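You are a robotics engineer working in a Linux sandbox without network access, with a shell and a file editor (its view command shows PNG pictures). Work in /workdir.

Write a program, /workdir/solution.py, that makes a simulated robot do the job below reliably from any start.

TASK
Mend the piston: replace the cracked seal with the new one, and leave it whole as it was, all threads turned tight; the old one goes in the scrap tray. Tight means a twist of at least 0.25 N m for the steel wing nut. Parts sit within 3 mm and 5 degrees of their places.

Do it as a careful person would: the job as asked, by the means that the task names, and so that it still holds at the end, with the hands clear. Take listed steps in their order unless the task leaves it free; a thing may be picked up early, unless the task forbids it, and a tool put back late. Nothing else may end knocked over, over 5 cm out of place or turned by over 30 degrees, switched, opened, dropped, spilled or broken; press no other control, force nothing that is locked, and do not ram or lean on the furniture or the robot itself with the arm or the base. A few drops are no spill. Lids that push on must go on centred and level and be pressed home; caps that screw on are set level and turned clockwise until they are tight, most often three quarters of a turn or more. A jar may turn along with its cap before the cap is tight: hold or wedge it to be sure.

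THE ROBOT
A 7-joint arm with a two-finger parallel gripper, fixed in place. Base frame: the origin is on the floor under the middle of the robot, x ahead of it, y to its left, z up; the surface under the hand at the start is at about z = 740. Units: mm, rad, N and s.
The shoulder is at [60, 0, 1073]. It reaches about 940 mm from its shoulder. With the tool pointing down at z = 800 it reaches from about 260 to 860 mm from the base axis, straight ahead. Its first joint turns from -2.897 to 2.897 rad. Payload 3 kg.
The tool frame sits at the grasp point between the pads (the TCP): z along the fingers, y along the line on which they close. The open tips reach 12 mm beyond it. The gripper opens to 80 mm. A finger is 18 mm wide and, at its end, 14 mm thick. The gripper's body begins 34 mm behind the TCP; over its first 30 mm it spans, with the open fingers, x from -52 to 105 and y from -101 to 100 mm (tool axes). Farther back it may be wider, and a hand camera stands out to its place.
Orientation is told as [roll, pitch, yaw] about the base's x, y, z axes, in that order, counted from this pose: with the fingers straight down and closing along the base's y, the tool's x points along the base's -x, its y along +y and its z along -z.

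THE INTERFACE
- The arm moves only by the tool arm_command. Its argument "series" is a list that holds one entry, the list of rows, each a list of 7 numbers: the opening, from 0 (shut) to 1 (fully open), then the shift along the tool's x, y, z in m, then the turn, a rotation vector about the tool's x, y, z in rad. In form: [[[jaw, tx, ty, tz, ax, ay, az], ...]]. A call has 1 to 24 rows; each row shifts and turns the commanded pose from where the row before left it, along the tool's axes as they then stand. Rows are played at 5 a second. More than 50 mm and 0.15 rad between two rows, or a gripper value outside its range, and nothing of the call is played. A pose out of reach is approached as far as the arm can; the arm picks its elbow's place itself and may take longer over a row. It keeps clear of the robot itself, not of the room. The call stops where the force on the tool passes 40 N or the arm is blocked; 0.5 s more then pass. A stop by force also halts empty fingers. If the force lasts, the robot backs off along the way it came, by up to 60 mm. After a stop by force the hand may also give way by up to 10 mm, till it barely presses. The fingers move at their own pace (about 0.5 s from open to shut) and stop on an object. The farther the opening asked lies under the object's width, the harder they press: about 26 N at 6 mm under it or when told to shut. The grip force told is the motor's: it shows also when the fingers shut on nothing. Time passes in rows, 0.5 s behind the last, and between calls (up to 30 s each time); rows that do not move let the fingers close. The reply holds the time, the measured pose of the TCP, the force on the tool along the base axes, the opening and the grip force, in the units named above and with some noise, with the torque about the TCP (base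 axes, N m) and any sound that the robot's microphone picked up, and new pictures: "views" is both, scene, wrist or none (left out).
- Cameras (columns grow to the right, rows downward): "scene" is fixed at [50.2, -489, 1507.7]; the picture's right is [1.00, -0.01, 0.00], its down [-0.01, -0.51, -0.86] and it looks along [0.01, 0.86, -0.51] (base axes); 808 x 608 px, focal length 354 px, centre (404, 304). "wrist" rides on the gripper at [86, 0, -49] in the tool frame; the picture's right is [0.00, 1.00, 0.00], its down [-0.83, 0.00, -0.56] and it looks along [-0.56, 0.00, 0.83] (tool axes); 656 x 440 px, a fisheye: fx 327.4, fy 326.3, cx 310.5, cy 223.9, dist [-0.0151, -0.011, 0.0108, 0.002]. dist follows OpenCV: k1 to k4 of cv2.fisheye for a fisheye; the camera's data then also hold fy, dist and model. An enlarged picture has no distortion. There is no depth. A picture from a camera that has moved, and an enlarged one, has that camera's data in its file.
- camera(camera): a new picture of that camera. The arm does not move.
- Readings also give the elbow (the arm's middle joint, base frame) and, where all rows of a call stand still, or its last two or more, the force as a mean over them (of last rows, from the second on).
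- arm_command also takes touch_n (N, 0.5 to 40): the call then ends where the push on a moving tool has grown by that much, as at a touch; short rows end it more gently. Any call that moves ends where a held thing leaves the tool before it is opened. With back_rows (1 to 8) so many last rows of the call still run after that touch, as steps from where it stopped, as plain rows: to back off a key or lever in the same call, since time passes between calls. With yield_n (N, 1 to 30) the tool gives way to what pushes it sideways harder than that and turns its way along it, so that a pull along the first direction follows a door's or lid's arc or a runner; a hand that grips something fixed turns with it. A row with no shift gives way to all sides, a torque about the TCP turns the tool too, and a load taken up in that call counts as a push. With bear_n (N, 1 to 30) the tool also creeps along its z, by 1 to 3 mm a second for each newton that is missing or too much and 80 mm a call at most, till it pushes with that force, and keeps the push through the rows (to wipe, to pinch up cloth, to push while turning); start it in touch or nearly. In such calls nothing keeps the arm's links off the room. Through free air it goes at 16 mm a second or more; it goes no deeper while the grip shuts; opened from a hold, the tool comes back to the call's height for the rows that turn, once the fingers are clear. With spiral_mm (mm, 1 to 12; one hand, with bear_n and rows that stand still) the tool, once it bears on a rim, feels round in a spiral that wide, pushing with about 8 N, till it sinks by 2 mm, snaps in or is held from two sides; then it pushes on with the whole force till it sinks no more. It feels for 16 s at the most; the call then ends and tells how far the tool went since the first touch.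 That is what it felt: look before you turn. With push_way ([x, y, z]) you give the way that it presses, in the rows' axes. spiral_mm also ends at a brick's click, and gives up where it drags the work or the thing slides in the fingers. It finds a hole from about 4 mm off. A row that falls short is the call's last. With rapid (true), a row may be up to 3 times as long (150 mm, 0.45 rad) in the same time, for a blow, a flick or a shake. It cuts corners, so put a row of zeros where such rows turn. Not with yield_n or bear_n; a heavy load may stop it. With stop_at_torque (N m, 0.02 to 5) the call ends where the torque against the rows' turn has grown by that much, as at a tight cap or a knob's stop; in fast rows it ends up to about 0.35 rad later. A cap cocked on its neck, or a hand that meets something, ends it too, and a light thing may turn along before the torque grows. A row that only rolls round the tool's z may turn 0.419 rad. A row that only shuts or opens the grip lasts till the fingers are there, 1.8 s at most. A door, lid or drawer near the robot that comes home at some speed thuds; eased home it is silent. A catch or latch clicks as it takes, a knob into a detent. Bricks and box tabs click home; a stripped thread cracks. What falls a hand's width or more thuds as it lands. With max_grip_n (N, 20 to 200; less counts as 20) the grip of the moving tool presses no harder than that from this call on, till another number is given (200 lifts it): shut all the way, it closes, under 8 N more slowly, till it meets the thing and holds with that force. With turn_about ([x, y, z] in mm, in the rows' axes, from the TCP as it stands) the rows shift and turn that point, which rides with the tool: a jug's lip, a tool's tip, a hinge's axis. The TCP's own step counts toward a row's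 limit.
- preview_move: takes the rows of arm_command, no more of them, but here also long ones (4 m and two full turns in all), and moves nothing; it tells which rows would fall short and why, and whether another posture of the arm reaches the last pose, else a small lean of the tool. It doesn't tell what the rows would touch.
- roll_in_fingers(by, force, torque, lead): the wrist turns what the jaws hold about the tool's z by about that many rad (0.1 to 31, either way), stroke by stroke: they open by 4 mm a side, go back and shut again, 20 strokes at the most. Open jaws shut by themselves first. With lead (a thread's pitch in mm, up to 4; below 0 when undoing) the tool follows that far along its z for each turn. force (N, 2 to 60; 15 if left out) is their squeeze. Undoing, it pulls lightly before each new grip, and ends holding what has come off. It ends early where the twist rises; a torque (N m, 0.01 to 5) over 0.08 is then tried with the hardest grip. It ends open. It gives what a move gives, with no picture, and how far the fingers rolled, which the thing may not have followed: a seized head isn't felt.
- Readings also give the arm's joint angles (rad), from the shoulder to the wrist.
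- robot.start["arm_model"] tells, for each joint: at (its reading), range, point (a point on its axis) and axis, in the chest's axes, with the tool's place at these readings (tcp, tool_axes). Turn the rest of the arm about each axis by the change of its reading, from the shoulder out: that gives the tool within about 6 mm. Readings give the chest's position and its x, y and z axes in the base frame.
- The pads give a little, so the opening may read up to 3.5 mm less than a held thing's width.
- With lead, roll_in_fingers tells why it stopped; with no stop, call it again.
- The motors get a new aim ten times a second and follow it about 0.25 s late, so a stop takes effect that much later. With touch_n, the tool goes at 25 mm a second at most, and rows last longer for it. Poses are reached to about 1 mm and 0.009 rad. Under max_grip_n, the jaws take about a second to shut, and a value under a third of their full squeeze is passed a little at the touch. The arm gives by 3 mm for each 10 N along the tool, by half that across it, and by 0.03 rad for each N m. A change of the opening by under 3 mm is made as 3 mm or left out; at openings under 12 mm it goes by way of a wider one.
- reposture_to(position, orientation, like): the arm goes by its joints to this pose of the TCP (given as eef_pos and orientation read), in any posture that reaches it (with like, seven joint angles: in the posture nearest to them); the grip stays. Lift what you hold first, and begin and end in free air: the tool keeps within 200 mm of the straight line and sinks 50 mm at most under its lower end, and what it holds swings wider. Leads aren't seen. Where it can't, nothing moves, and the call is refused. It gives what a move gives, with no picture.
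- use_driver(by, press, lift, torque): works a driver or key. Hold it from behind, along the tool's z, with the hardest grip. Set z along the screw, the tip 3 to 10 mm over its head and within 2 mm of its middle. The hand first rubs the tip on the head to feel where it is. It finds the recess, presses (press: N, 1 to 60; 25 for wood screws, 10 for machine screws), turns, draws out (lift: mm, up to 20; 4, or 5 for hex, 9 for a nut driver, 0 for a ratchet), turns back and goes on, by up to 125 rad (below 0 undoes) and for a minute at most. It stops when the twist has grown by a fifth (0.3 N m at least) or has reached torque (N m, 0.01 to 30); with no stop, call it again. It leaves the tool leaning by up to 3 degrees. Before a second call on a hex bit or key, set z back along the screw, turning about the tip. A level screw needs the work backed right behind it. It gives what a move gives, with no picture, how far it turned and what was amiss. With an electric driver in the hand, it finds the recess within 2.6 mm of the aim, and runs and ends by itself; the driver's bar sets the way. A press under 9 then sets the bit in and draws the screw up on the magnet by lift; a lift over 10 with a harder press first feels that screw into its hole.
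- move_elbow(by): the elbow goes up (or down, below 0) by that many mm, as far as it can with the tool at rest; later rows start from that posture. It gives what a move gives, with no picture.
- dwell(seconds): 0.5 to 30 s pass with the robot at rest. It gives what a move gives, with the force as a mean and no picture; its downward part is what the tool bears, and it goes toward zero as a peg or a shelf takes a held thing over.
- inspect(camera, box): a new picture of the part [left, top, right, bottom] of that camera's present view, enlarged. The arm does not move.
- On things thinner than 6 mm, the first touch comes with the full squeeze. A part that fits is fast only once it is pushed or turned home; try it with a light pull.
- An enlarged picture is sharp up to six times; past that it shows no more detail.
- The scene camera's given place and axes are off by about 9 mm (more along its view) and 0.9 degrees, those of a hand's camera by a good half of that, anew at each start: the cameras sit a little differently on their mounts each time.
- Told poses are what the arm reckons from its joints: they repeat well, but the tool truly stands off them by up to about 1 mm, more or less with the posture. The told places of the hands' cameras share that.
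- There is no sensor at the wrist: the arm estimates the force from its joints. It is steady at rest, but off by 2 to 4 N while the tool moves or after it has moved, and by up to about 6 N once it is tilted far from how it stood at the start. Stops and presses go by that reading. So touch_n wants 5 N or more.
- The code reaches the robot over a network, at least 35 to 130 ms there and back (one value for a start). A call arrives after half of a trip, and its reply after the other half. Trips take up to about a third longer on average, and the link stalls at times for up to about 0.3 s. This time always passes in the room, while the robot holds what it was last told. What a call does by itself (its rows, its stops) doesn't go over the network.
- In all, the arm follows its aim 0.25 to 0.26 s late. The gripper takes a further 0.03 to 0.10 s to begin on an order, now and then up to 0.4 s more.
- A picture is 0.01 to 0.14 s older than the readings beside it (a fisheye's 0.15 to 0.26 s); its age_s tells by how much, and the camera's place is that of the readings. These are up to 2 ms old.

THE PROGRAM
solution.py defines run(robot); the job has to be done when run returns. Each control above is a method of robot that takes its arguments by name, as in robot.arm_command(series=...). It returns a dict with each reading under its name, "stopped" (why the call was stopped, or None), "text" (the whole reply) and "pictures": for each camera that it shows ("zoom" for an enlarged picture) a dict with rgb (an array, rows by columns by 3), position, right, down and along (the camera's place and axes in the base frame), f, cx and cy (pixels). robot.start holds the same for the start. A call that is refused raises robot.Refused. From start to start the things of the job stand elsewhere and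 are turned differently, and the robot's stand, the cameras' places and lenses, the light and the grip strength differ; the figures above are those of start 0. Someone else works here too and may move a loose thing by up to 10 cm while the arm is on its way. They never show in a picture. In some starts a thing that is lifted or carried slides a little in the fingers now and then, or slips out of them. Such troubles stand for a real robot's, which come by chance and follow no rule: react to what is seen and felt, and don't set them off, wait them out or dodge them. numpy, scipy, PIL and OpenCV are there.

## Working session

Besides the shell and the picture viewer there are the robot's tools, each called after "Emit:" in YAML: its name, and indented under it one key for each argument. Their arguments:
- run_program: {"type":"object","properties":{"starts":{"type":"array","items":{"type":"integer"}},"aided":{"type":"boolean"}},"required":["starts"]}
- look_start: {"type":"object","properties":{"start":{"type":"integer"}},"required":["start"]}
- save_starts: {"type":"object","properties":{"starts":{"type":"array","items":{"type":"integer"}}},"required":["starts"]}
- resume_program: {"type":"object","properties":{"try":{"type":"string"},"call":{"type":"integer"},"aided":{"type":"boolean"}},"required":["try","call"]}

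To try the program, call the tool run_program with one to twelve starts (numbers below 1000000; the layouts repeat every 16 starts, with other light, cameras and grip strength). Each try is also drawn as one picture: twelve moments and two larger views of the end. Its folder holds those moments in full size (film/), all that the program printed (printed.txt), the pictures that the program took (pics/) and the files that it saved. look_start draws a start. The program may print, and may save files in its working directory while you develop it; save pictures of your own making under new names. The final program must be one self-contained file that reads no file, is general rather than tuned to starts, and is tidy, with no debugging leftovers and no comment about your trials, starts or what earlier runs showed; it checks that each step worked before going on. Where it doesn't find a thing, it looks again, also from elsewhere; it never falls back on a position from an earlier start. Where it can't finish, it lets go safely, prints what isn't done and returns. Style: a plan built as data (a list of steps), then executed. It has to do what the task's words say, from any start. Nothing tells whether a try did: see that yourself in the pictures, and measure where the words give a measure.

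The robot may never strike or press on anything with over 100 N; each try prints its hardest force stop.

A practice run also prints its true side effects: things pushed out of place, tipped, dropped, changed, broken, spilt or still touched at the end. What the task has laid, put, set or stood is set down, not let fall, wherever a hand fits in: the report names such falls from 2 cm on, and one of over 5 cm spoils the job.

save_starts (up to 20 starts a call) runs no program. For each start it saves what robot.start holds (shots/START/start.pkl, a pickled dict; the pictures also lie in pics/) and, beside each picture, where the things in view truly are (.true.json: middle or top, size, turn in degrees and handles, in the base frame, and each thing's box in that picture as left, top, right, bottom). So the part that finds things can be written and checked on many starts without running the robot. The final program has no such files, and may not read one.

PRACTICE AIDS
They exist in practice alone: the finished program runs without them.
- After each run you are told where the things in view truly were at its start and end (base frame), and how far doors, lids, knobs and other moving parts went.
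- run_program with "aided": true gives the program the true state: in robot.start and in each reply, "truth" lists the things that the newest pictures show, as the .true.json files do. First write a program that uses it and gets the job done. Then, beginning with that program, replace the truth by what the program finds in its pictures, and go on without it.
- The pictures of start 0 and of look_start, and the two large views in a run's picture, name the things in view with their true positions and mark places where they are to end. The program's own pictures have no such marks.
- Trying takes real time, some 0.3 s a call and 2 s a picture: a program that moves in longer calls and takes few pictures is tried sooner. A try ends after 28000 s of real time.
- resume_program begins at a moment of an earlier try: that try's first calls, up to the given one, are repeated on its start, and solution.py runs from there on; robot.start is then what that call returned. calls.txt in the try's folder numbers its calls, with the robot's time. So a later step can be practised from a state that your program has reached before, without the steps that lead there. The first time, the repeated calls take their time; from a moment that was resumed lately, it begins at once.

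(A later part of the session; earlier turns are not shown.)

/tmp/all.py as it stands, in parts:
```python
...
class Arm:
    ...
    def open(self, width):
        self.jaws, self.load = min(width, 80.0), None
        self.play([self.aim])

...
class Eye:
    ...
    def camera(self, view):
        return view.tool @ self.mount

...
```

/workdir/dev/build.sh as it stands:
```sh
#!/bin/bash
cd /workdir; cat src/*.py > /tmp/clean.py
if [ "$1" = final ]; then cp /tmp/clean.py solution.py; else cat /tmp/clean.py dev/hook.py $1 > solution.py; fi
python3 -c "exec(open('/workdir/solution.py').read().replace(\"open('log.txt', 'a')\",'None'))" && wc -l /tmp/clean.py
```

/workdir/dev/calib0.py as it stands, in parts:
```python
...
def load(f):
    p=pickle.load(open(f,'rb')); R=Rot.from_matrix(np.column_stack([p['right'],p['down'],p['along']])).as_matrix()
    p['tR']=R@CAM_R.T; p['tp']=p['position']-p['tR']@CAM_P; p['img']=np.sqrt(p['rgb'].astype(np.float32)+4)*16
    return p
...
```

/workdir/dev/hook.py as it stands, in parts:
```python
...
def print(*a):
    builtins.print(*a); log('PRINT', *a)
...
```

```bash
cd /workdir; cat dev/hook.py dev/x_drop.py dev/x_state.py dev/lg.sh; ls runs | tail -30
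```

```text
# ======== dev hook
import pickle, time, builtins, traceback
np.set_printoptions(suppress=True, linewidth=220, precision=2)
_L = open('log.txt', 'a'); _S = dict(n=0, job=None, truth={})
def log(*a):
    j = _S['job']; builtins.print('%6.1f' % (j.arm.reading['t'] if j else 0), *a, file=_L, flush=True)
def print(*a):
    builtins.print(*a); log('PRINT', *a)
def tilt_of(pose): return norm(swing(pose[:3, 2], UP))
def _ps(p):
    return 'None' if p is None else f"{p[:3,3]} yaw {np.degrees(yaw_of(p)):.1f} tilt {np.degrees(tilt_of(p)):.1f}"
def _overlay(view, camera, shape, pose, screens=()):
    ic = inv(camera); pts, t = visible_edges(shape, ic @ pose, view, [(b, ic @ p) for b, p in screens])
    im = view.picture['rgb'][..., ::-1].copy()
    if len(pts):
        px, n = view.project(carry(ic @ pose, pts), t @ (ic @ pose)[:3, :3].T); sc = view.focal[0] / (ic @ pose)[2, 3]
        off, r = view.nearest_edges(px, n, max(.4 * sc, 1.5))
        for q, o, rr in zip(px, off, r): cv2.circle(im, tuple((q * 16).astype(int)), 22, (0, 255, 0) if rr > .2 and abs(o) < max(.3 * sc, 1) else (255, 0, 255), -1, cv2.LINE_AA, 4)
    return im
def _shname(shape):
    for n, s in (('cup', CUP), ('nut', NUT.shape), ('follower', FOLLOWER.shape), ('tray', TRAY.shape)):
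        if s is shape: return n
    return 'piston'
_match = match
def match(shape, view, camera, guesses, shifts, step, spread, screens=()):
    t = time.process_time(); pose, share = _match(shape, view, camera, guesses, shifts, step, spread, screens); t = time.process_time() - t
    _S['n'] += 1; n = '%03d_%s' % (_S['n'], _shname(shape))
    log('  match', n, _ps(pose), 'share %.2f' % share, 'moved', pose[:3, 3] - guesses[0][:3, 3], 'cpu %.1f' % t)
    im = _overlay(view, camera, shape, pose, screens); cv2.putText(im, n + ' %.2f' % share, (5, 25), 0, .8, (255, 255, 0), 2)
    cv2.imwrite('m' + n + '.jpg', im)
    j = _S['job']
    pickle.dump(dict(picture={k: v for k, v in view.picture.items() if k != 'rgb'}, png=cv2.imencode('.png', view.picture['rgb'])[1], tool=view.tool, camera=camera, guesses=guesses, pose=pose, opening=j.arm.opening, piston=j.piston, stack=[p.name for p in j.stack], truth=_S['truth']), open('m' + n + '.pkl', 'wb'))
    return pose, share
_take = Bench.take_in
def take_in(self, view, camera, screens):
    _take(self, view, camera, screens); _S['n'] += 1
    im = np.clip(np.exp(self.tint) * 128, 0, 255).astype(np.uint8)[..., ::-1].copy(); im[~self.seen] //= 6
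    im[self.bare] = im[self.bare] * .6 + np.array([100, 0, 0])
    cv2.drawContours(im, cv2.findContours(self.top, cv2.RETR_LIST, cv2.CHAIN_APPROX_NONE)[0], -1, (0, 255, 255), 1)
    im = np.vstack([im[::-1, ::-1], np.zeros((440 - im.shape[0], im.shape[1], 3), np.uint8)])
    cv2.imwrite('w%03d.jpg' % _S['n'], np.hstack([view.picture['rgb'][..., ::-1], im])); log('  wide', _S['n'], view.tool[:3, 3])
    pickle.dump(dict(picture={k: v for k, v in view.picture.items() if k != 'rgb'}, png=cv2.imencode('.png', view.picture['rgb'])[1], tool=view.tool, camera=camera, opening=_S['job'].arm.opening), open('w%03d.pkl' % _S['n'], 'wb'))
Bench.take_in = take_in
def _wrap(cls, name, show=None):
    f = getattr(cls, name)
    def g(self, *a, **k):
        if show is None: log(name, *[getattr(x, 'name', '') for x in a])
        r = f(self, *a, **k)
        if show: log('  ' + name, show(self, a, r))
        return r
    setattr(cls, name, g)
for _n in ('pick_up', 'take_off', 'set_down', 'grasp', 'unscrew', 'put_on', 'seated', 'recover', 'bring_over', 'lift_out', 'lay_down', 'level_wings'): _wrap(Job, _n)
_mt = lambda e: np.r_[e.mount[:3, 3], 1000 * turn_of(e.mount @ inv(e._m0))]
_wrap(Eye, 'align_on_fingers', lambda s, a, r: _mt(s)); _wrap(Eye, 'align_on', lambda s, a, r: f'{_mt(s)} {_ps(r)}')
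_wrap(Scene, 'roomiest', lambda s, a, r: 'none' if r[0] is None else f'{r[0][:3,3]} {np.hstack(yaw_and_lean(r[0]))} room {r[1]:.1f}')
_wrap(Scene, 'free_spot', lambda s, a, r: r); _wrap(Bench, 'spots', lambda s, a, r: f'{a[0]} {[p[:2].round().tolist() for p in r]}')
_wrap(Scene, 'check_grip', lambda s, a, r: f'{s.in_hand[:3,3]} axis {s.in_hand[:3,2]*1000}'); _wrap(Scene, 'has_colour', lambda s, a, r: r) if 0 else 0
_wrap(Arm, 'twist', lambda s, a, r: '%.2f' % r)
_adjust = adjust
def adjust(sightings, *a):
    x, found = _adjust(sightings, *a)
    if len(sightings) > 1:
        log('  adjust', x, found)
        pickle.dump([dict(picture=v.picture, tool=v.tool) for _, v, _ in sightings], open('cal%d.pkl' % len(sightings), 'wb'))
    return x, found
class _Robot:
    def __init__(s, r): s._r = r; s.start = r.start; s.Refused = r.Refused; s.calls = 0
    def __getattr__(s, n):
        f = getattr(s._r, n)
        def g(**k):
            r = f(**k); s.calls += 1
            t = r.get('truth')
            if t:
                t = t['things'] if isinstance(t, dict) else t
                for x in t:
                    if 'centre' in x:
                        v = (x['centre'], x['yaw'], x['tilt'])
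                        if _S['truth'].get(x['name']) != v: log('      TRUE', x['name'], *v)
                        _S['truth'][x['name']] = v
            if n == 'arm_command':
                extra = [l for l in r['text'].split('\n') if l.split(':')[0] not in ('t', 'eef_pos', 'orientation', 'wrist_force', 'ft_torque', 'opening', 'grasp_force', 'joint angles', 'elbow', 'chest position', 'chest axes', 'mean force', "joints allow a turn about the tool's z of")]
                log('      #%d' % s.calls, len(k['series'][0]), {a: b for a, b in k.items() if a != 'series'} or '', r['eef_pos'], r['orientation'], 'F', r['wrist_force'], 'Tz', r['ft_torque'][2], 'o', r['opening'], [e[:110] for e in extra] or '')
            return r
        return g
_init = Scene.__init__
def _i(self, arm):
    _init(self, arm); _S['job'] = self; self.eye._m0 = self.eye.mount
Scene.__init__ = _i
_attempt = attempt
def attempt(job, action, things=(), goes=12):
    log('=== STEP', action.__name__, *[getattr(t, 'name', '') for t in things]); return _attempt(job, action, things, goes)
_run = run
def run(robot):
    try: _run(_Robot(robot))
    except Exception: log(traceback.format_exc()); raise
    log('END')

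_rng = np.random.default_rng(int(time.time()))
def dump(job, part):
    if part in job.stack: job.take_off(part)
    job.hold_square(part)
    r, a = _rng.uniform(3, 36), bearing(job.piston[:3, 3]) + np.pi + _rng.uniform(-1.5, 1.5)
    place = job.piston[:3, 3] + r * heading(a) + (ROD_TOP + _rng.uniform(22, 40)) * UP
    job.fly(job.placing(place, bearing(place) + _rng.uniform(-.5, 1.5)))
    job.arm.open(80); job.arm.settle(); job.eye.wide()
    log('DROPPED', part.name, 'r %.0f' % r, np.array(_S['truth'].get(next(n for n in _S['truth'] if part.name in n))[0]) - job.piston[:3, 3], _S['truth'].get(next(n for n in _S['truth'] if part.name in n))[1:])
    job.recover(Slip(part))

def fetch(job, part):
    job.hold_square(part)

def _loop(part, n): return [Step("dump", dump, (part,)), Step("fetch", fetch, (part,))] * n
_old = PLAN[:]
PLAN[:] = _old[:5] + _loop(NUT, 9) + _old[9:10]

_att2 = attempt
def attempt(job, action, things=(), goes=12): return _att2(job, action, things, min(goes, 4))

def resumed(robot, stack, nut):
    robot.start=dict(robot.start); robot.start['pictures']=robot.camera(camera='wrist')['pictures']
    job=Job(Arm(robot))
    job.eye.mount=np.array([[-0.004153, -0.828295, -0.560164, 86.651217], [0.999972, -0.007067, 0.003104, -1.425174], [-0.006605, -0.560136, 0.8283, -46.39267], [0.0, 0.0, 0.0, 1.0]])
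    job.piston=np.array([[0.001912, -0.999998, 0.0, 779.685317], [0.999998, 0.001912, 0.0, -200.485582], [0.0, 0.0, 1.0, 816.279042], [0.0, 0.0, 0.0, 1.0]]); job.bench.height=job.piston[2,3]-76
    job.stack=stack; job.poses.update({p:job.seat(p) for p in stack}); job.poses[NUT]=frame(nut)
    job.rise(); job.survey()
    return job
#!/bin/bash
# usage: lg.sh run  -> log without plain moves
grep -v "^ *[0-9.]* *#[0-9]* [0-9]*  \[.*o [0-9.]* *$" /workdir/runs/$1/log.txt | cut -c1-${2:-200}
022_start107
022_start108
022_start109
022_start110
022_start111
022_start112
022_start113
023_start106
024_start13
025_start13
026_start108
027_start108
028_start202
028_start203
028_start204
028_start205
028_start206
028_start207
028_start218
028_start234
029_start202
029_start205
030_start200
030_start201
030_start205
030_start209
031_start200
031_start201
031_start205
031_start209
```

```bash
cd /workdir; cp -r src /tmp/src_032; dev/build.sh dev/x_drop.py
```

```text
1491 /tmp/clean.py
```

Emit:
run_program:
  starts: [200,201,209]
  aided: true

```text
start 200: the program ran to its end; ended at 1311 s after 779 calls; force stops 0; side effects: none; picture: runs/032_start200/film.png
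truly, at the start (base frame, mm): backing plate middle [728.0, 375.0, 813.0], turned -45.0 degrees; new seal middle [635.0, 181.0, 749.0], turned 139.0 degrees; brass follower middle [728.0, 375.0, 835.0], turned -45.0 degrees; steel wing nut middle [728.0, 375.0, 864.0], turned -45.0 degrees; cracked seal middle [728.0, 375.0, 825.0], turned -45.0 degrees; scrap tray top [559.0, 559.0, 744.0], turned -45.0 degrees
truly, at the end (base frame, mm): new seal middle [635.0, 181.0, 749.0], turned 139.0 degrees; brass follower middle [728.0, 375.0, 835.0], turned -45.0 degrees; steel wing nut middle [758.0, 328.0, 754.0], turned 25.0 degrees; cracked seal middle [728.0, 375.0, 825.0], turned -45.0 degrees; scrap tray top [559.0, 559.0, 744.0], turned -45.0 degrees
Trouble: the wing nut is nowhere to be seen.
Trouble: the wing nut is nowhere to be seen.
Trouble: the arm fell short of its aim.
Trouble: the wing nut is nowhere to be seen.
Not done: fetch; dump; fetch; dump; fetch; dump; fetch; dump; fetch; dump; fetch; dump; fetch; dump; fetch; dump; fetch; put the wing nut back.

start 201: the program ran to its end; ended at 1193 s after 698 calls; force stops 0; side effects: none; picture: runs/032_start201/film.png
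truly, at the start (base frame, mm): backing plate middle [693.0, 410.0, 813.0], turned -45.0 degrees; new seal middle [765.0, 202.0, 749.0], turned -17.0 degrees; brass follower middle [693.0, 410.0, 835.0], turned -45.0 degrees; steel wing nut middle [693.0, 410.0, 864.0], turned -45.0 degrees; cracked seal middle [693.0, 410.0, 825.0], turned -45.0 degrees; scrap tray top [523.0, 594.0, 744.0], turned -45.0 degrees; scrap tray middle [523.0, 594.0, 754.0], turned -45.0 degrees
truly, at the end (base frame, mm): backing plate middle [693.0, 410.0, 813.0], turned -45.0 degrees; new seal middle [765.0, 202.0, 749.0], turned -17.0 degrees; brass follower middle [693.0, 410.0, 835.0], turned -45.0 degrees; steel wing nut middle [685.0, 390.0, 849.0], turned 19.0 degrees; cracked seal middle [693.0, 410.0, 825.0], turned -45.0 degrees; scrap tray top [523.0, 594.0, 744.0], turned -45.0 degrees
Trouble: the wing nut is nowhere to be seen.
Trouble: the wing nut is nowhere to be seen.
Trouble: the wing nut is nowhere to be seen.
Trouble: the arm fell short of its aim.
Not done: fetch; dump; fetch; dump; fetch; dump; fetch; dump; fetch; dump; fetch; dump; fetch; dump; fetch; dump; fetch; put the wing nut back.

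start 209: the program ran to its end; ended at 2039 s after 1258 calls; force stops 0; side effects: none; picture: runs/032_start209/film.png
truly, at the start (base frame, mm): backing plate middle [622.0, 410.0, 813.0], turned -45.0 degrees; new seal middle [522.0, 312.0, 749.0], turned -25.0 degrees; brass follower middle [622.0, 410.0, 835.0], turned -45.0 degrees; steel wing nut middle [622.0, 410.0, 864.0], turned -45.0 degrees; cracked seal middle [622.0, 410.0, 825.0], turned -45.0 degrees; scrap tray top [452.0, 594.0, 744.0], turned -45.0 degrees; scrap tray middle [452.0, 594.0, 754.0], turned -45.0 degrees
truly, at the end (base frame, mm): backing plate middle [622.0, 410.0, 813.0], turned -45.0 degrees; new seal middle [513.0, 294.0, 749.0], turned -19.0 degrees; brass follower middle [622.0, 410.0, 835.0], turned -45.0 degrees; steel wing nut middle [622.0, 410.0, 873.0], turned 161.0 degrees; cracked seal middle [622.0, 410.0, 825.0], turned -45.0 degrees; scrap tray top [452.0, 594.0, 744.0], turned -45.0 degrees; scrap tray middle [452.0, 594.0, 754.0], turned -45.0 degrees; leaflet middle [782.0, 661.0, 873.0], turned -45.0 degrees
Trouble: the wing nut is nowhere to be seen.
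Trouble: the wing nut is nowhere to be seen.
Trouble: the arm was stopped (stopped in row 7: the arm was blocked; the commanded pose is now the measured one).
The piston has its new seal, and the cracked one is in the scrap tray.
```

```bash
cd /workdir; for r in 200 201 209; do echo == $r; grep -n "DROPPED\|PRINT\|lift_out" runs/032_start$r/log.txt | cut -c1-170; done
```

```text
== 200
185: 216.2 DROPPED wing nut r 4 [ 29.82 -47.13 -62.55] (25.0, 159)
347: 482.5 PRINT Trouble: the wing nut is nowhere to be seen.
512: 770.3 PRINT Trouble: the wing nut is nowhere to be seen.
663:1032.9 PRINT Trouble: the arm fell short of its aim.
829:1309.7 PRINT Trouble: the wing nut is nowhere to be seen.
833:1309.7 PRINT Not done: fetch; dump; fetch; dump; fetch; dump; fetch; dump; fetch; dump; fetch; dump; fetch; dump; fetch; dump; fetch; put the wing nut back.
== 201
190: 226.5 DROPPED wing nut r 22 [ -8.07 -20.07  32.73] (19.0, 3)
320: 443.8 PRINT Trouble: the wing nut is nowhere to be seen.
469: 700.1 PRINT Trouble: the wing nut is nowhere to be seen.
618: 959.9 PRINT Trouble: the wing nut is nowhere to be seen.
746:1188.6 PRINT Trouble: the arm fell short of its aim.
751:1193.0 PRINT Not done: fetch; dump; fetch; dump; fetch; dump; fetch; dump; fetch; dump; fetch; dump; fetch; dump; fetch; dump; fetch; put the wing nut back.
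== 209
197: 244.9 DROPPED wing nut r 8 [  87.76 -169.1   -66.35] (-130.0, 90)
330: 398.7 DROPPED wing nut r 8 [-50.24 -49.1  -67.35] (-150.0, 122)
362: 433.9 lift_out wing nut 
467: 546.2 DROPPED wing nut r 22 [-26.24 -68.1  -62.35] (36.0, 0)
562: 637.2 DROPPED wing nut r 17 [ -64.24 -112.1   -66.35] (-38.0, 90)
684: 841.2 PRINT Trouble: the wing nut is nowhere to be seen.
809:1058.4 PRINT Trouble: the wing nut is nowhere to be seen.
836:1094.3 lift_out wing nut 
956:1224.7 DROPPED wing nut r 20 [-20.24 118.9  -66.35] (35.0, 90)
980:1242.6 lift_out wing nut 
1164:1474.2 PRINT Trouble: the arm was stopped (stopped in row 7: the arm was blocked; the commanded pose is now the measured one).
1231:1536.1 DROPPED wing nut r 8 [ -14.24 -136.1   -62.35] (67.0, 0)
1302:1617.6 DROPPED wing nut r 20 [-153.24  -98.1   -62.35] (79.0, 75)
1338:1660.9 lift_out wing nut 
1459:1796.9 DROPPED wing nut r 29 [-86.24   9.9  -67.35] (-94.0, 122)
1483:1818.3 lift_out wing nut 
1595:1937.0 DROPPED wing nut r 11 [-78.24 -18.1  -62.35] (-167.0, 0)
1709:2038.5 PRINT The piston has its new seal, and the cracked one is in the scrap tray.
```

```bash
cd /workdir; sed -n 185,350p runs/032_start200/log.txt | grep -v "^ *[0-9.]* *#[0-9]* [0-9]*  \[.*o [0-9.]* *$" | cut -c1-190 | head -90; echo; sed -n 650,668p runs/032_start200/log.txt | cut -c1-260; echo; sed -n 1150,1170p runs/032_start209/log.txt | cut -c1-260
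```

```text
 216.2 DROPPED wing nut r 4 [ 29.82 -47.13 -62.55] (25.0, 159)
 216.2 recover 
 220.2   match 033_nut [728.11 375.15 837.93] yaw 151.2 tilt 0.0 share 0.26 moved [-0.06  0.01 -2.62] cpu 0.7
 220.2 === STEP fetch wing nut
 220.2 pick_up wing nut
 220.2   roomiest [727.3  369.7  920.55] [ 0.51  0.   -0.    0.  ] room 22.0
 222.8   match 034_nut [729.21 399.04 740.52] yaw 82.3 tilt 0.0 share 0.12 moved [ 1.91 29.34 -0.03] cpu 0.8
 222.8   match 035_nut [775.96 357.91 751.1 ] yaw -170.1 tilt 88.8 share 0.16 moved [ 48.66 -25.76  -0.42] cpu 2.0
 222.8   roomiest [701.06 355.16 920.55] [ 1.41  0.   -0.    0.  ] room 22.0
 228.8   match 036_nut [759.32 388.64 740.87] yaw 28.9 tilt 0.0 share 0.21 moved [32.02 18.94  0.32] cpu 0.9
 228.8   match 037_nut [768.71 387.96 751.54] yaw -146.9 tilt 82.8 share 0.16 moved [41.41  4.29  0.01] cpu 2.4
 228.8   wide 38 [700.6 354.4 921.2]
 228.8   spots steel [[769.0, 336.0]]
 228.8   roomiest [741.58 322.95 920.55] [ 0.44  0.   -0.    0.  ] room 22.0
 235.5   match 039_nut [748.18 342.52 739.21] yaw 45.5 tilt 0.0 share 0.26 moved [-20.51   6.73  -1.34] cpu 1.0
 235.5   match 040_nut [757.29 348.52 751.06] yaw -138.4 tilt 87.6 share 0.40 moved [-11.4   -1.25  -0.46] cpu 2.8
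 235.5   roomiest [741.58 322.95 920.55] [ 1.34  0.   -0.    0.  ] room 22.0
 242.5   match 041_nut [738.68 340.86 738.81] yaw 175.0 tilt 0.0 share 0.22 moved [-30.01   5.06  -1.74] cpu 1.0
 242.5   match 042_nut [753.17 348.68 752.14] yaw -136.7 tilt 76.1 share 0.34 moved [-15.52  -1.1    0.61] cpu 2.7
 251.3   wide 43 [ 323.4  340.1 1091.7]
 251.3   spots steel [[681.0, 402.0], [730.0, 327.0]]
 251.3   roomiest [730.43 326.78 920.55] [ 0.45  0.   -0.    0.  ] room 22.0
 255.7   match 044_nut [746.71 339.14 739.99] yaw 51.7 tilt 0.0 share 0.19 moved [16.29 12.37 -0.56] cpu 1.1
 255.7   match 045_nut [741.67 339.02 751.73] yaw 45.9 tilt 84.0 share 0.39 moved [11.24 -1.73  0.21] cpu 2.6
 255.7   roomiest [730.43 326.78 920.55] [ 1.35  0.   -0.    0.  ] room 22.0
 262.7   match 046_nut [751.11 339.58 741.64] yaw 51.7 tilt 0.0 share 0.20 moved [20.68 12.8   1.1 ] cpu 1.0
 262.7   match 047_nut [753.6  348.87 753.31] yaw -135.6 tilt 79.0 share 0.39 moved [23.18  8.12  1.78] cpu 2.5
 262.7   roomiest [681.01 402.39 920.55] [ 0.57  0.   -0.    0.  ] room 22.0
 270.0   match 048_nut [694.87 407.65 740.48] yaw 26.6 tilt 0.0 share 0.25 moved [13.86  5.26 -0.07] cpu 1.0
 270.0   match 049_nut [703.45 400.97 750.8 ] yaw 47.0 tilt 84.2 share 0.33 moved [ 22.44 -15.39  -0.72] cpu 2.8
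 270.0   roomiest [655.83 386.07 920.55] [ 1.47  0.   -0.    0.  ] room 22.0
 277.0   match 050_nut [695.38 408.1  736.89] yaw 7.4 tilt 0.0 share 0.16 moved [14.37  5.72 -3.66] cpu 1.0
 277.0   match 051_nut [688.65 404.08 752.1 ] yaw 44.1 tilt 94.7 share 0.31 moved [  7.64 -12.28   0.57] cpu 3.1
 285.3   wide 52 [ 485.6   46.8 1090.6]
 285.3   spots steel [[505.0, 501.0], [605.0, 481.0]]
 285.3   roomiest [604.63 481.05 920.55] [ 0.72  0.   -0.    0.  ] room 22.0
 289.8   match 053_nut [602.14 505.69 740.68] yaw 46.1 tilt 0.0 share 0.30 moved [-2.5  24.64  0.13] cpu 1.1
 289.8   match 054_nut [568.53 488.1  752.91] yaw 176.2 tilt 94.1 share 0.24 moved [-36.1   -6.93   1.39] cpu 3.1
 289.8   roomiest [604.63 481.05 920.55] [ 1.62  0.   -0.    0.  ] room 22.0
 297.2   match 055_nut [565.44 489.45 740.23] yaw 171.7 tilt 0.0 share 0.18 moved [-39.19   8.41  -0.32] cpu 1.0
 297.2   match 056_nut [564.24 491.27 752.83] yaw -173.6 tilt 98.7 share 0.26 moved [-40.39  -3.76   1.3 ] cpu 2.9
 297.2   roomiest [505.41 501.37 920.55] [ 0.84  0.   -0.    0.  ] room 22.0
 304.2   match 057_nut [518.57 515.34 745.81] yaw 133.9 tilt 0.0 share 0.19 moved [13.16 13.97  5.26] cpu 1.5
 304.2   match 058_nut [524.49 526.34 758.46] yaw -45.1 tilt 118.4 share 0.30 moved [19.08 10.99  4.94] cpu 2.7
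 304.2   roomiest [505.41 501.37 920.55] [ 1.74  0.   -0.    0.  ] room 22.0
 311.7   match 059_nut [527.36 514.8  738.86] yaw 141.2 tilt 0.0 share 0.21 moved [21.95 13.43 -1.69] cpu 1.4
 311.7   match 060_nut [540.96 534.02 751.92] yaw -41.2 tilt 89.1 share 0.25 moved [35.55 18.67 -1.6 ] cpu 2.5
 320.5   wide 61 [ 406.7   38.  1089.4]
 320.5   spots steel [[506.0, 505.0], [586.0, 460.0], [681.0, 382.0]]
 320.5   roomiest [585.96 460.23 920.55] [ 0.72  0.   -0.    0.  ] room 22.0
 325.7   match 062_nut [601.08 504.17 737.53] yaw 45.0 tilt 0.0 share 0.28 moved [15.11 43.94 -3.02] cpu 1.0
 325.7   match 063_nut [574.7  481.64 751.39] yaw -156.7 tilt 81.7 share 0.23 moved [-11.27   7.44  -0.13] cpu 2.7
 325.7   roomiest [585.96 460.23 920.55] [ 1.62  0.   -0.    0.  ] room 22.0
 333.4   match 064_nut [563.64 490.88 739.88] yaw 164.0 tilt 0.0 share 0.17 moved [-22.33  30.65  -0.67] cpu 1.0
 333.4   match 065_nut [551.19 495.35 753.35] yaw 134.3 tilt 78.3 share 0.22 moved [-34.78  21.15   1.83] cpu 2.3
 333.4   roomiest [680.65 381.68 920.55] [ 0.55  0.   -0.    0.  ] room 22.0
 340.1   match 066_nut [698.09 409.59 740.79] yaw 13.8 tilt 0.0 share 0.22 moved [17.44 27.91  0.24] cpu 0.9
 340.1   match 067_nut [704.89 401.38 750.89] yaw 48.5 tilt 86.6 share 0.40 moved [24.24  5.72 -0.64] cpu 2.6
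 340.1   roomiest [680.65 381.68 920.55] [ 1.45  0.   -0.    0.  ] room 22.0
 346.9   match 068_nut [711.13 410.25 740.43] yaw 57.8 tilt 0.0 share 0.18 moved [30.48 28.57 -0.12] cpu 0.9
 346.9   match 069_nut [705.39 387.03 756.79] yaw -179.1 tilt 110.9 share 0.31 moved [24.73 -8.62  5.26] cpu 2.5
 354.4   wide 70 [ 274.   275.5 1090.1]
 354.4   spots steel [[495.0, 510.0], [604.0, 857.0], [728.0, 325.0]]
 354.4   roomiest [495.16 510.07 920.55] [ 0.86  0.   -0.    0.  ] room 22.0
 358.1   match 071_nut [519.14 518.58 739.88] yaw 136.4 tilt 0.0 share 0.21 moved [23.98  8.51 -0.67] cpu 1.5
 358.1   match 072_nut [522.22 526.61 759.  ] yaw -44.8 tilt 122.3 share 0.29 moved [27.06  2.56  5.47] cpu 3.1
 358.1   roomiest [495.16 510.07 920.55] [ 1.76  0.   -0.    0.  ] room 22.0
 366.0   match 073_nut [510.56 530.88 741.66] yaw 127.5 tilt 0.0 share 0.19 moved [15.39 20.81  1.11] cpu 1.6
 366.0   match 074_nut [498.98 540.61 753.66] yaw 128.0 tilt 83.9 share 0.24 moved [ 3.81 16.57  0.14] cpu 3.1
 366.0   roomiest [558.56 558.71 920.55] [ 0.84  0.   -0.    0.  ] room 22.0
 374.0   match 075_nut [512.52 527.93 742.43] yaw 135.2 tilt 0.0 share 0.26 moved [-46.04 -30.78   1.88] cpu 1.7
 374.0   match 076_nut [519.6  525.51 753.14] yaw 137.3 tilt 87.3 share 0.22 moved [-38.96 -47.18  -0.38] cpu 3.5
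 374.0   roomiest [558.56 558.71 920.55] [ 1.74  0.   -0.    0.  ] room 22.0
 382.4   match 077_nut [522.25 519.2  736.94] yaw 135.5 tilt 0.0 share 0.26 moved [-36.31 -39.51  -3.61] cpu 1.8
 382.4   match 078_nut [612.51 585.09 760.13] yaw -47.3 tilt 119.5 share 0.32 moved [53.95 12.4   6.6 ] cpu 3.4
 391.1   wide 79 [ 513.5  390.5 1090.7]
 391.1   spots steel [[603.0, 883.0], [723.0, 356.0]]
 391.1   roomiest [723.02 355.52 920.55] [ 0.49  0.   -0.    0.  ] room 22.0
 394.4   match 080_nut [744.29 374.97 739.67] yaw 152.7 tilt 0.0 share 0.11 moved [21.27 19.44 -0.88] cpu 0.9
 394.4   match 081_nut [738.87 337.84 753.77] yaw 51.3 tilt 81.2 share 0.37 moved [ 15.85 -31.66   2.25] cpu 2.5
 394.4   roomiest [723.02 355.52 920.55] [ 1.39  0.   -0.    0.  ] room 22.0
 400.9   match 082_nut [747.71 392.41 740.55] yaw 26.3 tilt 0.0 share 0.00 moved [24.69 36.89  0.  ] cpu 0.7
 400.9   match 083_nut [754.57 351.29 747.16] yaw -134.8 tilt 84.1 share 0.40 moved [ 31.55 -18.21  -4.36] cpu 2.6
 407.8   wide 84 [ 630.6  183.5 1089.6]
 407.8   spots steel [[635.0, 180.0], [686.0, 396.0], [755.0, 339.0], [1086.0, 213.0]]
 407.8   roomiest [754.78 338.72 920.55] [ 0.45  0.   -0.    0.  ] room 22.0
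 410.9   match 085_nut [753.08 355.63 738.67] yaw 37.4 tilt 0.0 share 0.25 moved [-1.71 16.91 -1.88] cpu 0.9
 410.9   match 086_nut [740.57 337.58 749.67] yaw 45.6 tilt 85.4 share 0.31 moved [-14.21 -15.11  -1.86] cpu 2.5
 410.9   roomiest [727.82 325.57 920.55] [ 1.35  0.   -0.    0.  ] room 22.0
 417.5   match 087_nut [757.23 346.79 740.64] yaw 49.3 tilt 0.0 share 0.23 moved [2.44 8.08 0.09] cpu 1.0

1006.6       #605 16  [119.3, 334.6, 1090.0] [0.0, -0.002, 1.417] F [1.5, -0.2, 1.1] Tz -0.16 o 80.0 
1016.6   wide 248 [ 119.3  334.6 1090. ]
1016.6   spots steel [[-77.0, 553.0], [35.0, 460.0]]
1016.6   roomiest [ 34.82 459.92 920.55] [ 1.63  0.   -0.    0.  ] room 22.0
1016.6       #608 6  [33.2, 448.2, 919.6] [-0.005, -0.002, 1.648] F [0.2, -1.2, -0.2] Tz -0.08 o 80.0 
1019.9   match 249_nut [ 45.78 444.75 742.13] yaw 84.1 tilt 0.0 share 0.38 moved [ 10.95 -15.17   1.58] cpu 1.0
1019.9   match 250_nut [ 25.58 490.01 756.85] yaw -39.0 tilt 110.2 share 0.38 moved [-9.25 16.11  5.32] cpu 2.8
1019.9   roomiest [ 34.82 459.92 920.55] [ 2.53  0.   -0.    0.  ] room 22.0
1019.9       #612 7  [33.2, 448.1, 920.1] [-0.003, -0.002, 2.55] F [-0.6, 0.1, 1.7] Tz 0.11 o 80.0 
1026.9   match 251_nut [ 72.25 480.12 739.66] yaw 126.9 tilt 0.0 share 0.25 moved [37.42 20.2  -0.89] cpu 1.0
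1026.9   match 252_nut [ 49.77 468.46 749.81] yaw -44.2 tilt 92.8 share 0.28 moved [14.95 -5.44 -1.72] cpu 2.7
1026.9   roomiest [-76.57 553.03 920.55] [ 1.81  0.   -0.    0.  ] room 0.0
1026.9       #616 6  [-80.3, 539.6, 919.6] [-0.004, 0.005, 1.829] F [2.1, -0.3, 0.2] Tz 0.03 o 80.0 
1032.9 PRINT Trouble: the arm fell short of its aim.
1032.9 recover 
1032.9       #617 3  [-79.4, 538.6, 1039.6] [0.0, -0.002, 1.834] F [0.7, -1.0, 1.0] Tz 0.04 o 80.0 
1036.4 pick_up wing nut
1036.4   roomiest [727.3  369.7  920.55] [ 0.51  0.   -0.    0.  ] room 22.0
1036.4       #619 24  [727.2, 369.1, 919.3] [0.002, 0.002, 0.508] F [0.4, 1.1, 0.5] Tz -0.01 o 80.0 

1463.5   roomiest none
1463.5   roomiest none
1463.5   roomiest none
1463.5   roomiest none
1463.5   roomiest [688.6  182.84 762.54] [ 1.33 -0.86  0.21  0.  ] room 22.0
1463.5       TRUE steel wing nut [689.0, 179.0, 916.0] -175.0 18
1463.5       #892 14  [688.8, 182.8, 920.4] [-0.009, 0.887, 1.316] F [0.9, 0.9, -1.9] Tz -0.14 o 46.2 
1467.2       TRUE steel wing nut [688.0, 179.0, 798.0] -175.0 18
1467.2       #893 5  [687.8, 183.0, 802.6] [-0.011, 0.885, 1.315] F [-0.5, 1.0, -1.8] Tz 0.11 o 46.2 
1470.0   match 301_nut [-15.23  -0.03  10.98] yaw -97.7 tilt 112.1 share 0.89 moved [ 3.74  0.01 10.57] cpu 2.1
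1470.0   check_grip [-15.23  -0.03  10.98] axis [ 926.48    3.48 -376.33]
1470.0 set_down   
1470.0       TRUE steel wing nut [689.0, 179.0, 780.0] -175.0 18
1470.0       #896 15 {'touch_n': 6.0} [688.5, 182.6, 784.4] [-0.007, 0.883, 1.318] F [0.8, -0.2, -2.8] Tz -0.13 o 46.2 ['the forearm leant on something, up to 29 N', 'stops so far: 1', 'stopped in row 7: the arm was blocked; the commanded pose is now the measu
1474.2 PRINT Trouble: the arm was stopped (stopped in row 7: the arm was blocked; the commanded pose is now the measured one).
1474.2 recover 
1474.2       TRUE steel wing nut [689.0, 179.0, 917.0] -175.0 18
1474.2       #897 6  [688.7, 182.8, 920.7] [-0.007, 0.883, 1.318] F [1.1, -0.3, -3.3] Tz -0.2 o 46.2 ['stops so far: 1']
1476.1       TRUE steel wing nut [652.0, 172.0, 936.0] 105.0 68
1476.1       #898 15  [650.0, 172.2, 940.4] [0.0, 0.002, 0.124] F [-0.5, 1.1, -1.0] Tz -0.17 o 46.2 ['stops so far: 1']
1479.7       TRUE steel wing nut [652.0, 172.0, 935.0] 105.0 68
```

```bash
cd /workdir; ls runs/032_start209 | grep -v "^[mw][0-9]"; sed -n 1,3p runs/032_start209/calls.txt | cut -c1-300; grep -n "^ *89[3-8]\b" runs/032_start209/calls.txt | cut -c1-600; sed -n 1120,1152p runs/032_start209/log.txt | cut -c1-200; grep -l "leant" runs/*/log.txt
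```

```text
cal2.pkl
cal5.pkl
calls.txt
film
film.png
log.txt
pics
printed.txt
solution.py
1 0.1 s camera
2 2.3 s arm_command
3 3.1 s arm_command
893:893 1468.8 s arm_command
894:894 1470.0 s dwell
895:895 1470.1 s inspect
896:896 1474.2 s arm_command
897:897 1476.1 s arm_command
898:898 1479.7 s arm_command
1425.3   roomiest [552.94 260.99 920.35] [ 0.49  0.   -0.    0.  ] room 22.0
1425.3       #870 2  [553.0, 259.2, 920.3] [-0.001, 0.0, 0.491] F [-0.6, 0.5, -0.7] Tz -0.15 o 79.9 
1431.8   match 295_nut [543.85 283.39 736.91] yaw 121.3 tilt 0.0 share 0.16 moved [-9.09 22.4  -3.44] cpu 0.9
1431.8   match 296_nut [552.83 260.57 751.97] yaw -148.4 tilt 90.3 share 0.72 moved [ -0.11 -14.4    0.65] cpu 2.4
1431.8   roomiest [543.36 275.88 754.37] [-1.02 -0.32 -0.2   0.  ] room 2.9
1431.8   roomiest [543.36 275.88 754.37] [-1.02 -0.32 -0.2   0.  ] room 2.9
1431.8       #874 1  [553.1, 259.2, 920.4] [-0.003, -0.002, 0.493] F [-0.5, 0.1, -1.4] Tz -0.16 o 73.9 
1436.5       #875 14  [543.3, 273.9, 920.9] [0.002, -0.38, -1.014] F [-0.8, 0.7, -1.2] Tz -0.09 o 73.9 
1439.9       #876 5  [543.0, 273.7, 796.4] [0.0, -0.38, -1.01] F [0.7, -0.5, -0.8] Tz -0.22 o 73.9 
1442.6   match 297_nut [553.91 260.38 749.54] yaw -148.5 tilt 89.5 share 0.79 moved [ 1.08 -0.2  -2.43] cpu 0.4
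1442.6 grasp wing nut  
1442.6       #879 1  [544.1, 273.9, 796.8] [0.0, -0.38, -1.009] F [0.3, 0.0, -1.2] Tz -0.19 o 73.9 
1443.9       #880 3  [544.9, 273.3, 786.4] [0.0, -0.38, -1.009] F [0.0, 0.3, -2.3] Tz -0.14 o 73.9 
1445.1       #881 1  [544.1, 276.1, 796.6] [0.0, -0.38, -1.018] F [0.8, 1.6, -1.4] Tz -0.16 o 73.9 
1446.0       #882 3  [544.6, 275.7, 786.6] [0.0, -0.38, -1.018] F [-1.3, 0.8, -0.7] Tz -0.05 o 73.9 
1447.2       #883 12 {'touch_n': 8} [544.4, 276.2, 754.3] [0.0, -0.38, -1.018] F [-1.2, 0.6, -0.1] Tz -0.13 o 73.9 
1450.2       #884 2  [544.4, 276.1, 754.3] [0.0, -0.38, -1.018] F [-1.2, 0.5, -0.1] Tz -0.12 o 46.2 
1451.9       TRUE steel wing nut [546.0, 273.0, 916.0] 31.0 90
1451.9       #885 7  [543.6, 276.0, 920.3] [0.0, -0.38, -1.018] F [0.4, 0.5, -1.7] Tz -0.04 o 46.2 
1453.9       TRUE steel wing nut [547.0, 272.0, 916.0] 31.0 90
1455.0   match 298_nut [-15.35  -0.07  10.99] yaw -97.9 tilt 112.1 share 0.88 moved [ 3.62 -0.07 10.35] cpu 1.9
1455.0   check_grip [-15.35  -0.07  10.99] axis [ 926.37   -2.81 -376.61]
1455.0   match 299_nut [-15.43  -0.04  11.05] yaw -97.9 tilt 112.1 share 0.87 moved [ 3.44  0.02 10.65] cpu 1.9
1455.0   check_grip [-15.43  -0.04  11.05] axis [ 926.37   -3.18 -376.6 ]
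1455.0   free_spot [688.   180.   740.35]
1455.0       TRUE steel wing nut [690.0, 180.0, 936.0] 113.0 69
1455.0       #889 12  [688.2, 180.2, 940.8] [0.0, -0.003, 0.277] F [-0.4, 1.3, -0.9] Tz -0.1 o 46.2 
1463.5   wide 300 [688.1 180.4 940.7]
1463.5 bring_over 
1463.5   roomiest none
1463.5   roomiest none
1463.5   roomiest none
1463.5   roomiest none
runs/032_start209/log.txt
```

View /workdir/runs/032_start209/film.png

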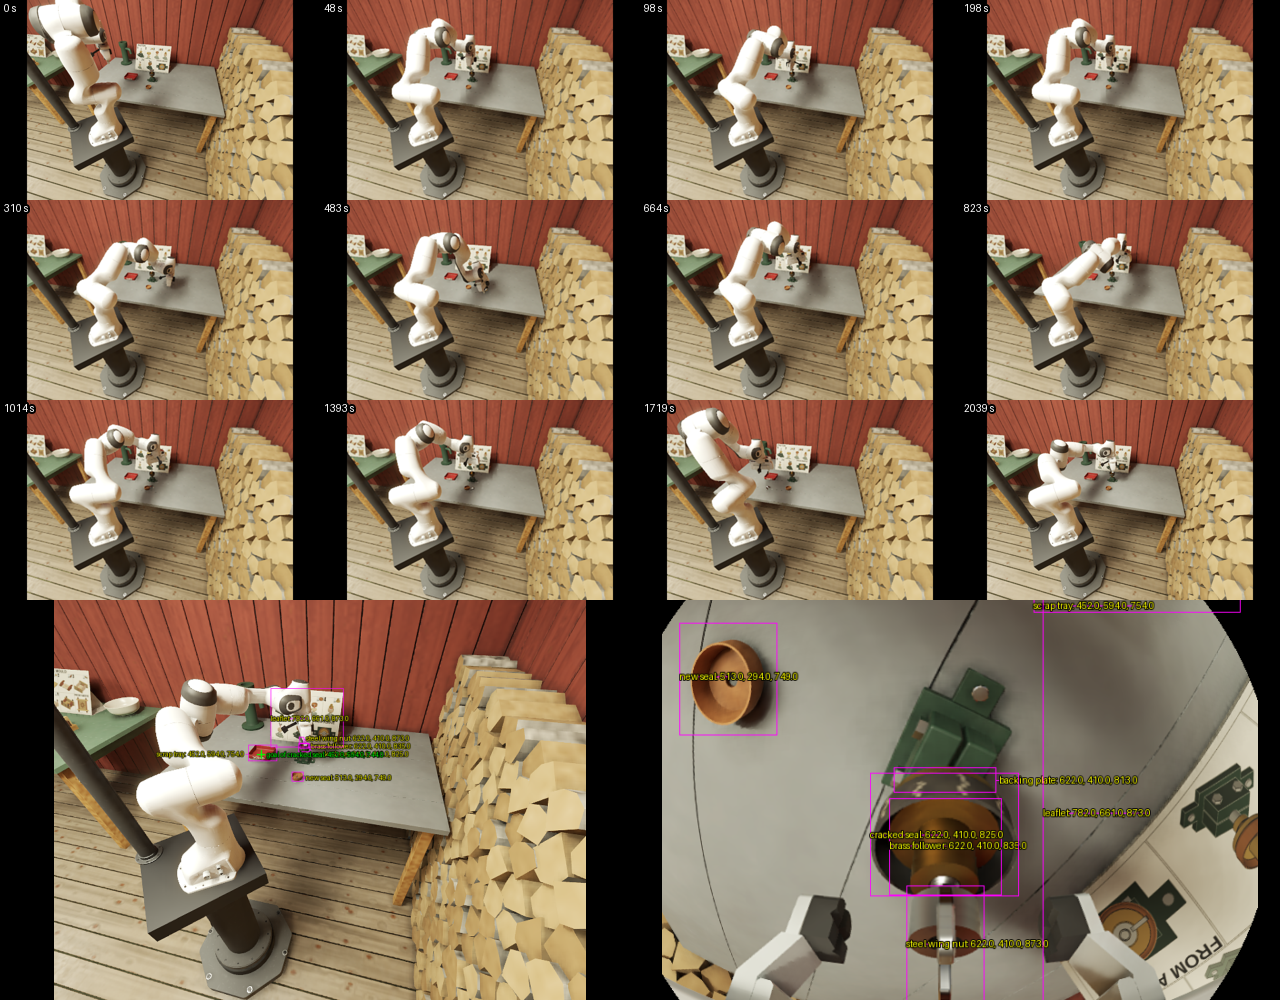

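```bash
cd /workdir; cat > solution.py <<'EOF'
import numpy as np, pickle
from scipy.spatial.transform import Rotation as R
def run(robot):
    s = robot.start
    print({k: s[k] for k in ('eef_pos', 'orientation', 'joint angles', 'elbow')})
    print(s.get('arm_model'))
    robot.camera(camera='scene')
    robot.inspect(camera='scene', box=[500, 0, 808, 300])
EOF
python3 - <<'EOF'
import pickle,glob
s=pickle.load(open(sorted(glob.glob('/workdir/shots/*/start.pkl'))[0],'rb'))
print(s['arm_model'])
EOF
```

```text
{'at': [1.13062, -0.61593, -0.2529, 2.47121, -0.15237, 1.27566, 0.96779], 'range': [[-2.86234, 2.86234], [-1.72788, 1.72788], [-2.86234, 2.86234], [0.10472, 3.03687], [-2.86234, 2.86234], [-0.57596, 3.12414], [-3.64774, 2.07694]], 'point': [[60.0, 0.0, 0.0], [60.0, 0.0, 0.0], [-17.8, -165.1, 257.9], [28.7, -114.9, 304.1], [260.9, 200.0, 269.9], [260.9, 200.0, 269.9], [310.8, 272.3, 162.8]], 'axis': [[0.0, 0.0, 1.0], [-0.9047, 0.4262, 0.0], [-0.2462, -0.5226, 0.8163], [-0.7889, 0.5973, 0.1445], [0.5427, 0.7874, -0.2922], [-0.8235, 0.5674, -0.0006], [-0.0003, -0.0014, -1.0]], 'slides': [False, False, False, False, False, False, False], 'tcp': [310.7, 272.1, 62.8], 'tool_axes': [[-1.0, 0.0002, 0.0003], [0.0002, 1.0, -0.0014], [-0.0003, -0.0014, -1.0]]}
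```

Emit:
resume_program:
  try: "032_start209"
  call: 896
  aided: true

```text
start 209: the program ran to its end; ended at 1474 s after 2 calls; force stops 0; side effects: piston nut is still touched; picture: runs/033_start209/film.png
truly, at the start (base frame, mm): backing plate middle [622.0, 410.0, 813.0], turned -45.0 degrees; new seal middle [522.0, 312.0, 749.0], turned -25.0 degrees; brass follower middle [622.0, 410.0, 835.0], turned -45.0 degrees; steel wing nut middle [622.0, 410.0, 864.0], turned -45.0 degrees; cracked seal middle [622.0, 410.0, 825.0], turned -45.0 degrees; scrap tray top [452.0, 594.0, 744.0], turned -45.0 degrees; scrap tray middle [452.0, 594.0, 754.0], turned -45.0 degrees
truly, at the end (base frame, mm): new seal middle [503.0, 306.0, 749.0], turned -26.0 degrees; steel wing nut middle [689.0, 179.0, 780.0], turned -175.0 degrees; cracked seal middle [622.0, 410.0, 825.0], turned -45.0 degrees; scrap tray top [452.0, 594.0, 744.0], turned -45.0 degrees
{'eef_pos': [688.9, 182.5, 784.2], 'orientation': [-0.007, 0.883, 1.318], 'joint angles': [-2.217, -1.307, 2.354, 1.107, 0.091, 1.492, -0.955], 'elbow': [300.0, 219.8, 1098.9]}
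{'at': [1.21073, -0.20036, 0.00942, 2.33857, 0.00192, 1.00374, 1.21649], 'range': [[-2.86234, 2.86234], [-1.72788, 1.72788], [-2.86234, 2.86234], [0.10472, 3.03687], [-2.86234, 2.86234], [-0.57596, 3.12414], [-3.64774, 2.07694]], 'point': [[60.0, 0.0, 0.0], [60.0, 0.0, 0.0], [37.8, -58.9, 309.7], [65.6, 17.1, 326.1], [192.3, 362.7, 189.3], [192.3, 362.7, 189.3], [222.7, 445.3, 82.3]], 'axis': [[0.0, 0.0, 1.0], [-0.9359, 0.3523, 0.0], [-0.0701, -0.1863, 0.98], [-0.9391, 0.3436, -0.0019], [0.2907, 0.7917, -0.5374], [-0.9388, 0.3445, -0.0003], [0.0002, -0.0003, -1.0]], 'slides': [False, False, False, False, False, False, False], 'tcp': [222.7, 445.3, -17.7], 'tool_axes': [[-1.0, -0.0026, -0.0002], [-0.0026, 1.0, -0.0003], [0.0002, -0.0003, -1.0]]}
```

```bash
cd /workdir; ls runs/033_start209 runs/033_start209/film runs/033_start209/pics; python3 - <<'EOF'
import numpy as np
from scipy.spatial.transform import Rotation as R
m={'at': [1.21073, -0.20036, 0.00942, 2.33857, 0.00192, 1.00374, 1.21649], 'point': [[60.0, 0.0, 0.0], [60.0, 0.0, 0.0], [37.8, -58.9, 309.7], [65.6, 17.1, 326.1], [192.3, 362.7, 189.3], [192.3, 362.7, 189.3], [222.7, 445.3, 82.3]], 'axis': [[0.0, 0.0, 1.0], [-0.9359, 0.3523, 0.0], [-0.0701, -0.1863, 0.98], [-0.9391, 0.3436, -0.0019], [0.2907, 0.7917, -0.5374], [-0.9388, 0.3445, -0.0003], [0.0002, -0.0003, -1.0]],'tcp': [222.7, 445.3, -17.7]}
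q=[-2.217, -1.307, 2.354, 1.107, 0.091, 1.492, -0.955]
P=np.array(m['point']+[m['tcp']]);A=np.array(m['axis']+[[0,0,1]])
for i in range(7):
    r=R.from_rotvec(A[i]*(q[i]-m['at'][i])).as_matrix()
    P[i+1:]=(P[i+1:]-P[i])@r.T+P[i];A[i+1:]=A[i+1:]@r.T
print((P+[0,0,1073]).round());print(A.round(2))
EOF
```

```text
runs/033_start209:
calls.txt
film
film.png
pics
printed.txt
solution.py

runs/033_start209/film:
00_0s.png
01_48s.png
02_98s.png
03_157s.png
04_250s.png
05_387s.png
06_537s.png
07_700s.png
08_866s.png
09_1071s.png
10_1321s.png
11_1474s.png

runs/033_start209/pics:
963_scene.json
963_scene.png
964_zoom.json
964_zoom.png
[[  60.    0. 1073.]
 [  60.    0. 1073.]
 [ 244.  244. 1155.]
 [ 300.  220. 1099.]
 [ 650.  324.  954.]
 [ 650.  324.  954.]
 [ 707.  257.  847.]
 [ 688.  182.  784.]]
[[ 0.    0.    1.  ]
 [ 0.8  -0.6   0.  ]
 [ 0.58  0.77  0.26]
 [-0.45  0.57 -0.68]
 [ 0.87  0.09 -0.49]
 [-0.43  0.64 -0.63]
 [-0.19 -0.75 -0.63]
 [ 0.19  0.75  0.63]]
```

View /workdir/runs/033_start209/film.png

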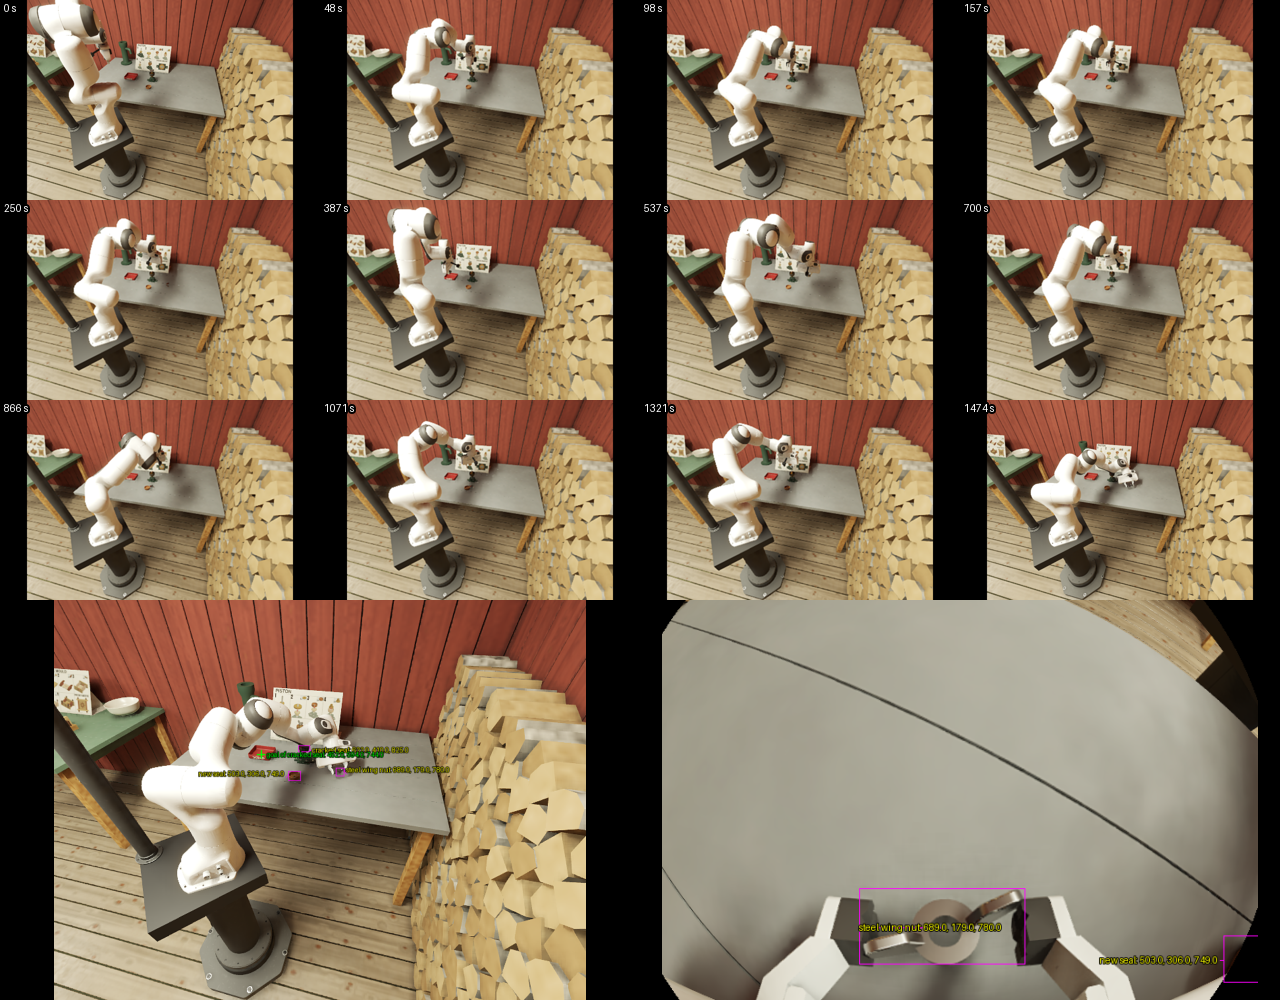

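```bash
cd /workdir; cat dev/ed.py; grep -h "roomiest" runs/022_*/log.txt runs/028_*/log.txt | grep "920\.\|919\.\|921\." | awk '{print $NF}' | sort -n | uniq -c | head
```

```text
def sub(p,*pairs):
    s=open(p).read()
    for a,b in pairs:
        assert s.count(a)==1,(p,a,s.count(a))
        s=s.replace(a,b)
    open(p,'w').write(s)
def between(p,a,b,new):
    s=open(p).read(); i=s.index(a); j=s.index(b,i) if b else len(s)
    open(p,'w').write(s[:i]+new+s[j:])
    155 22.0
```

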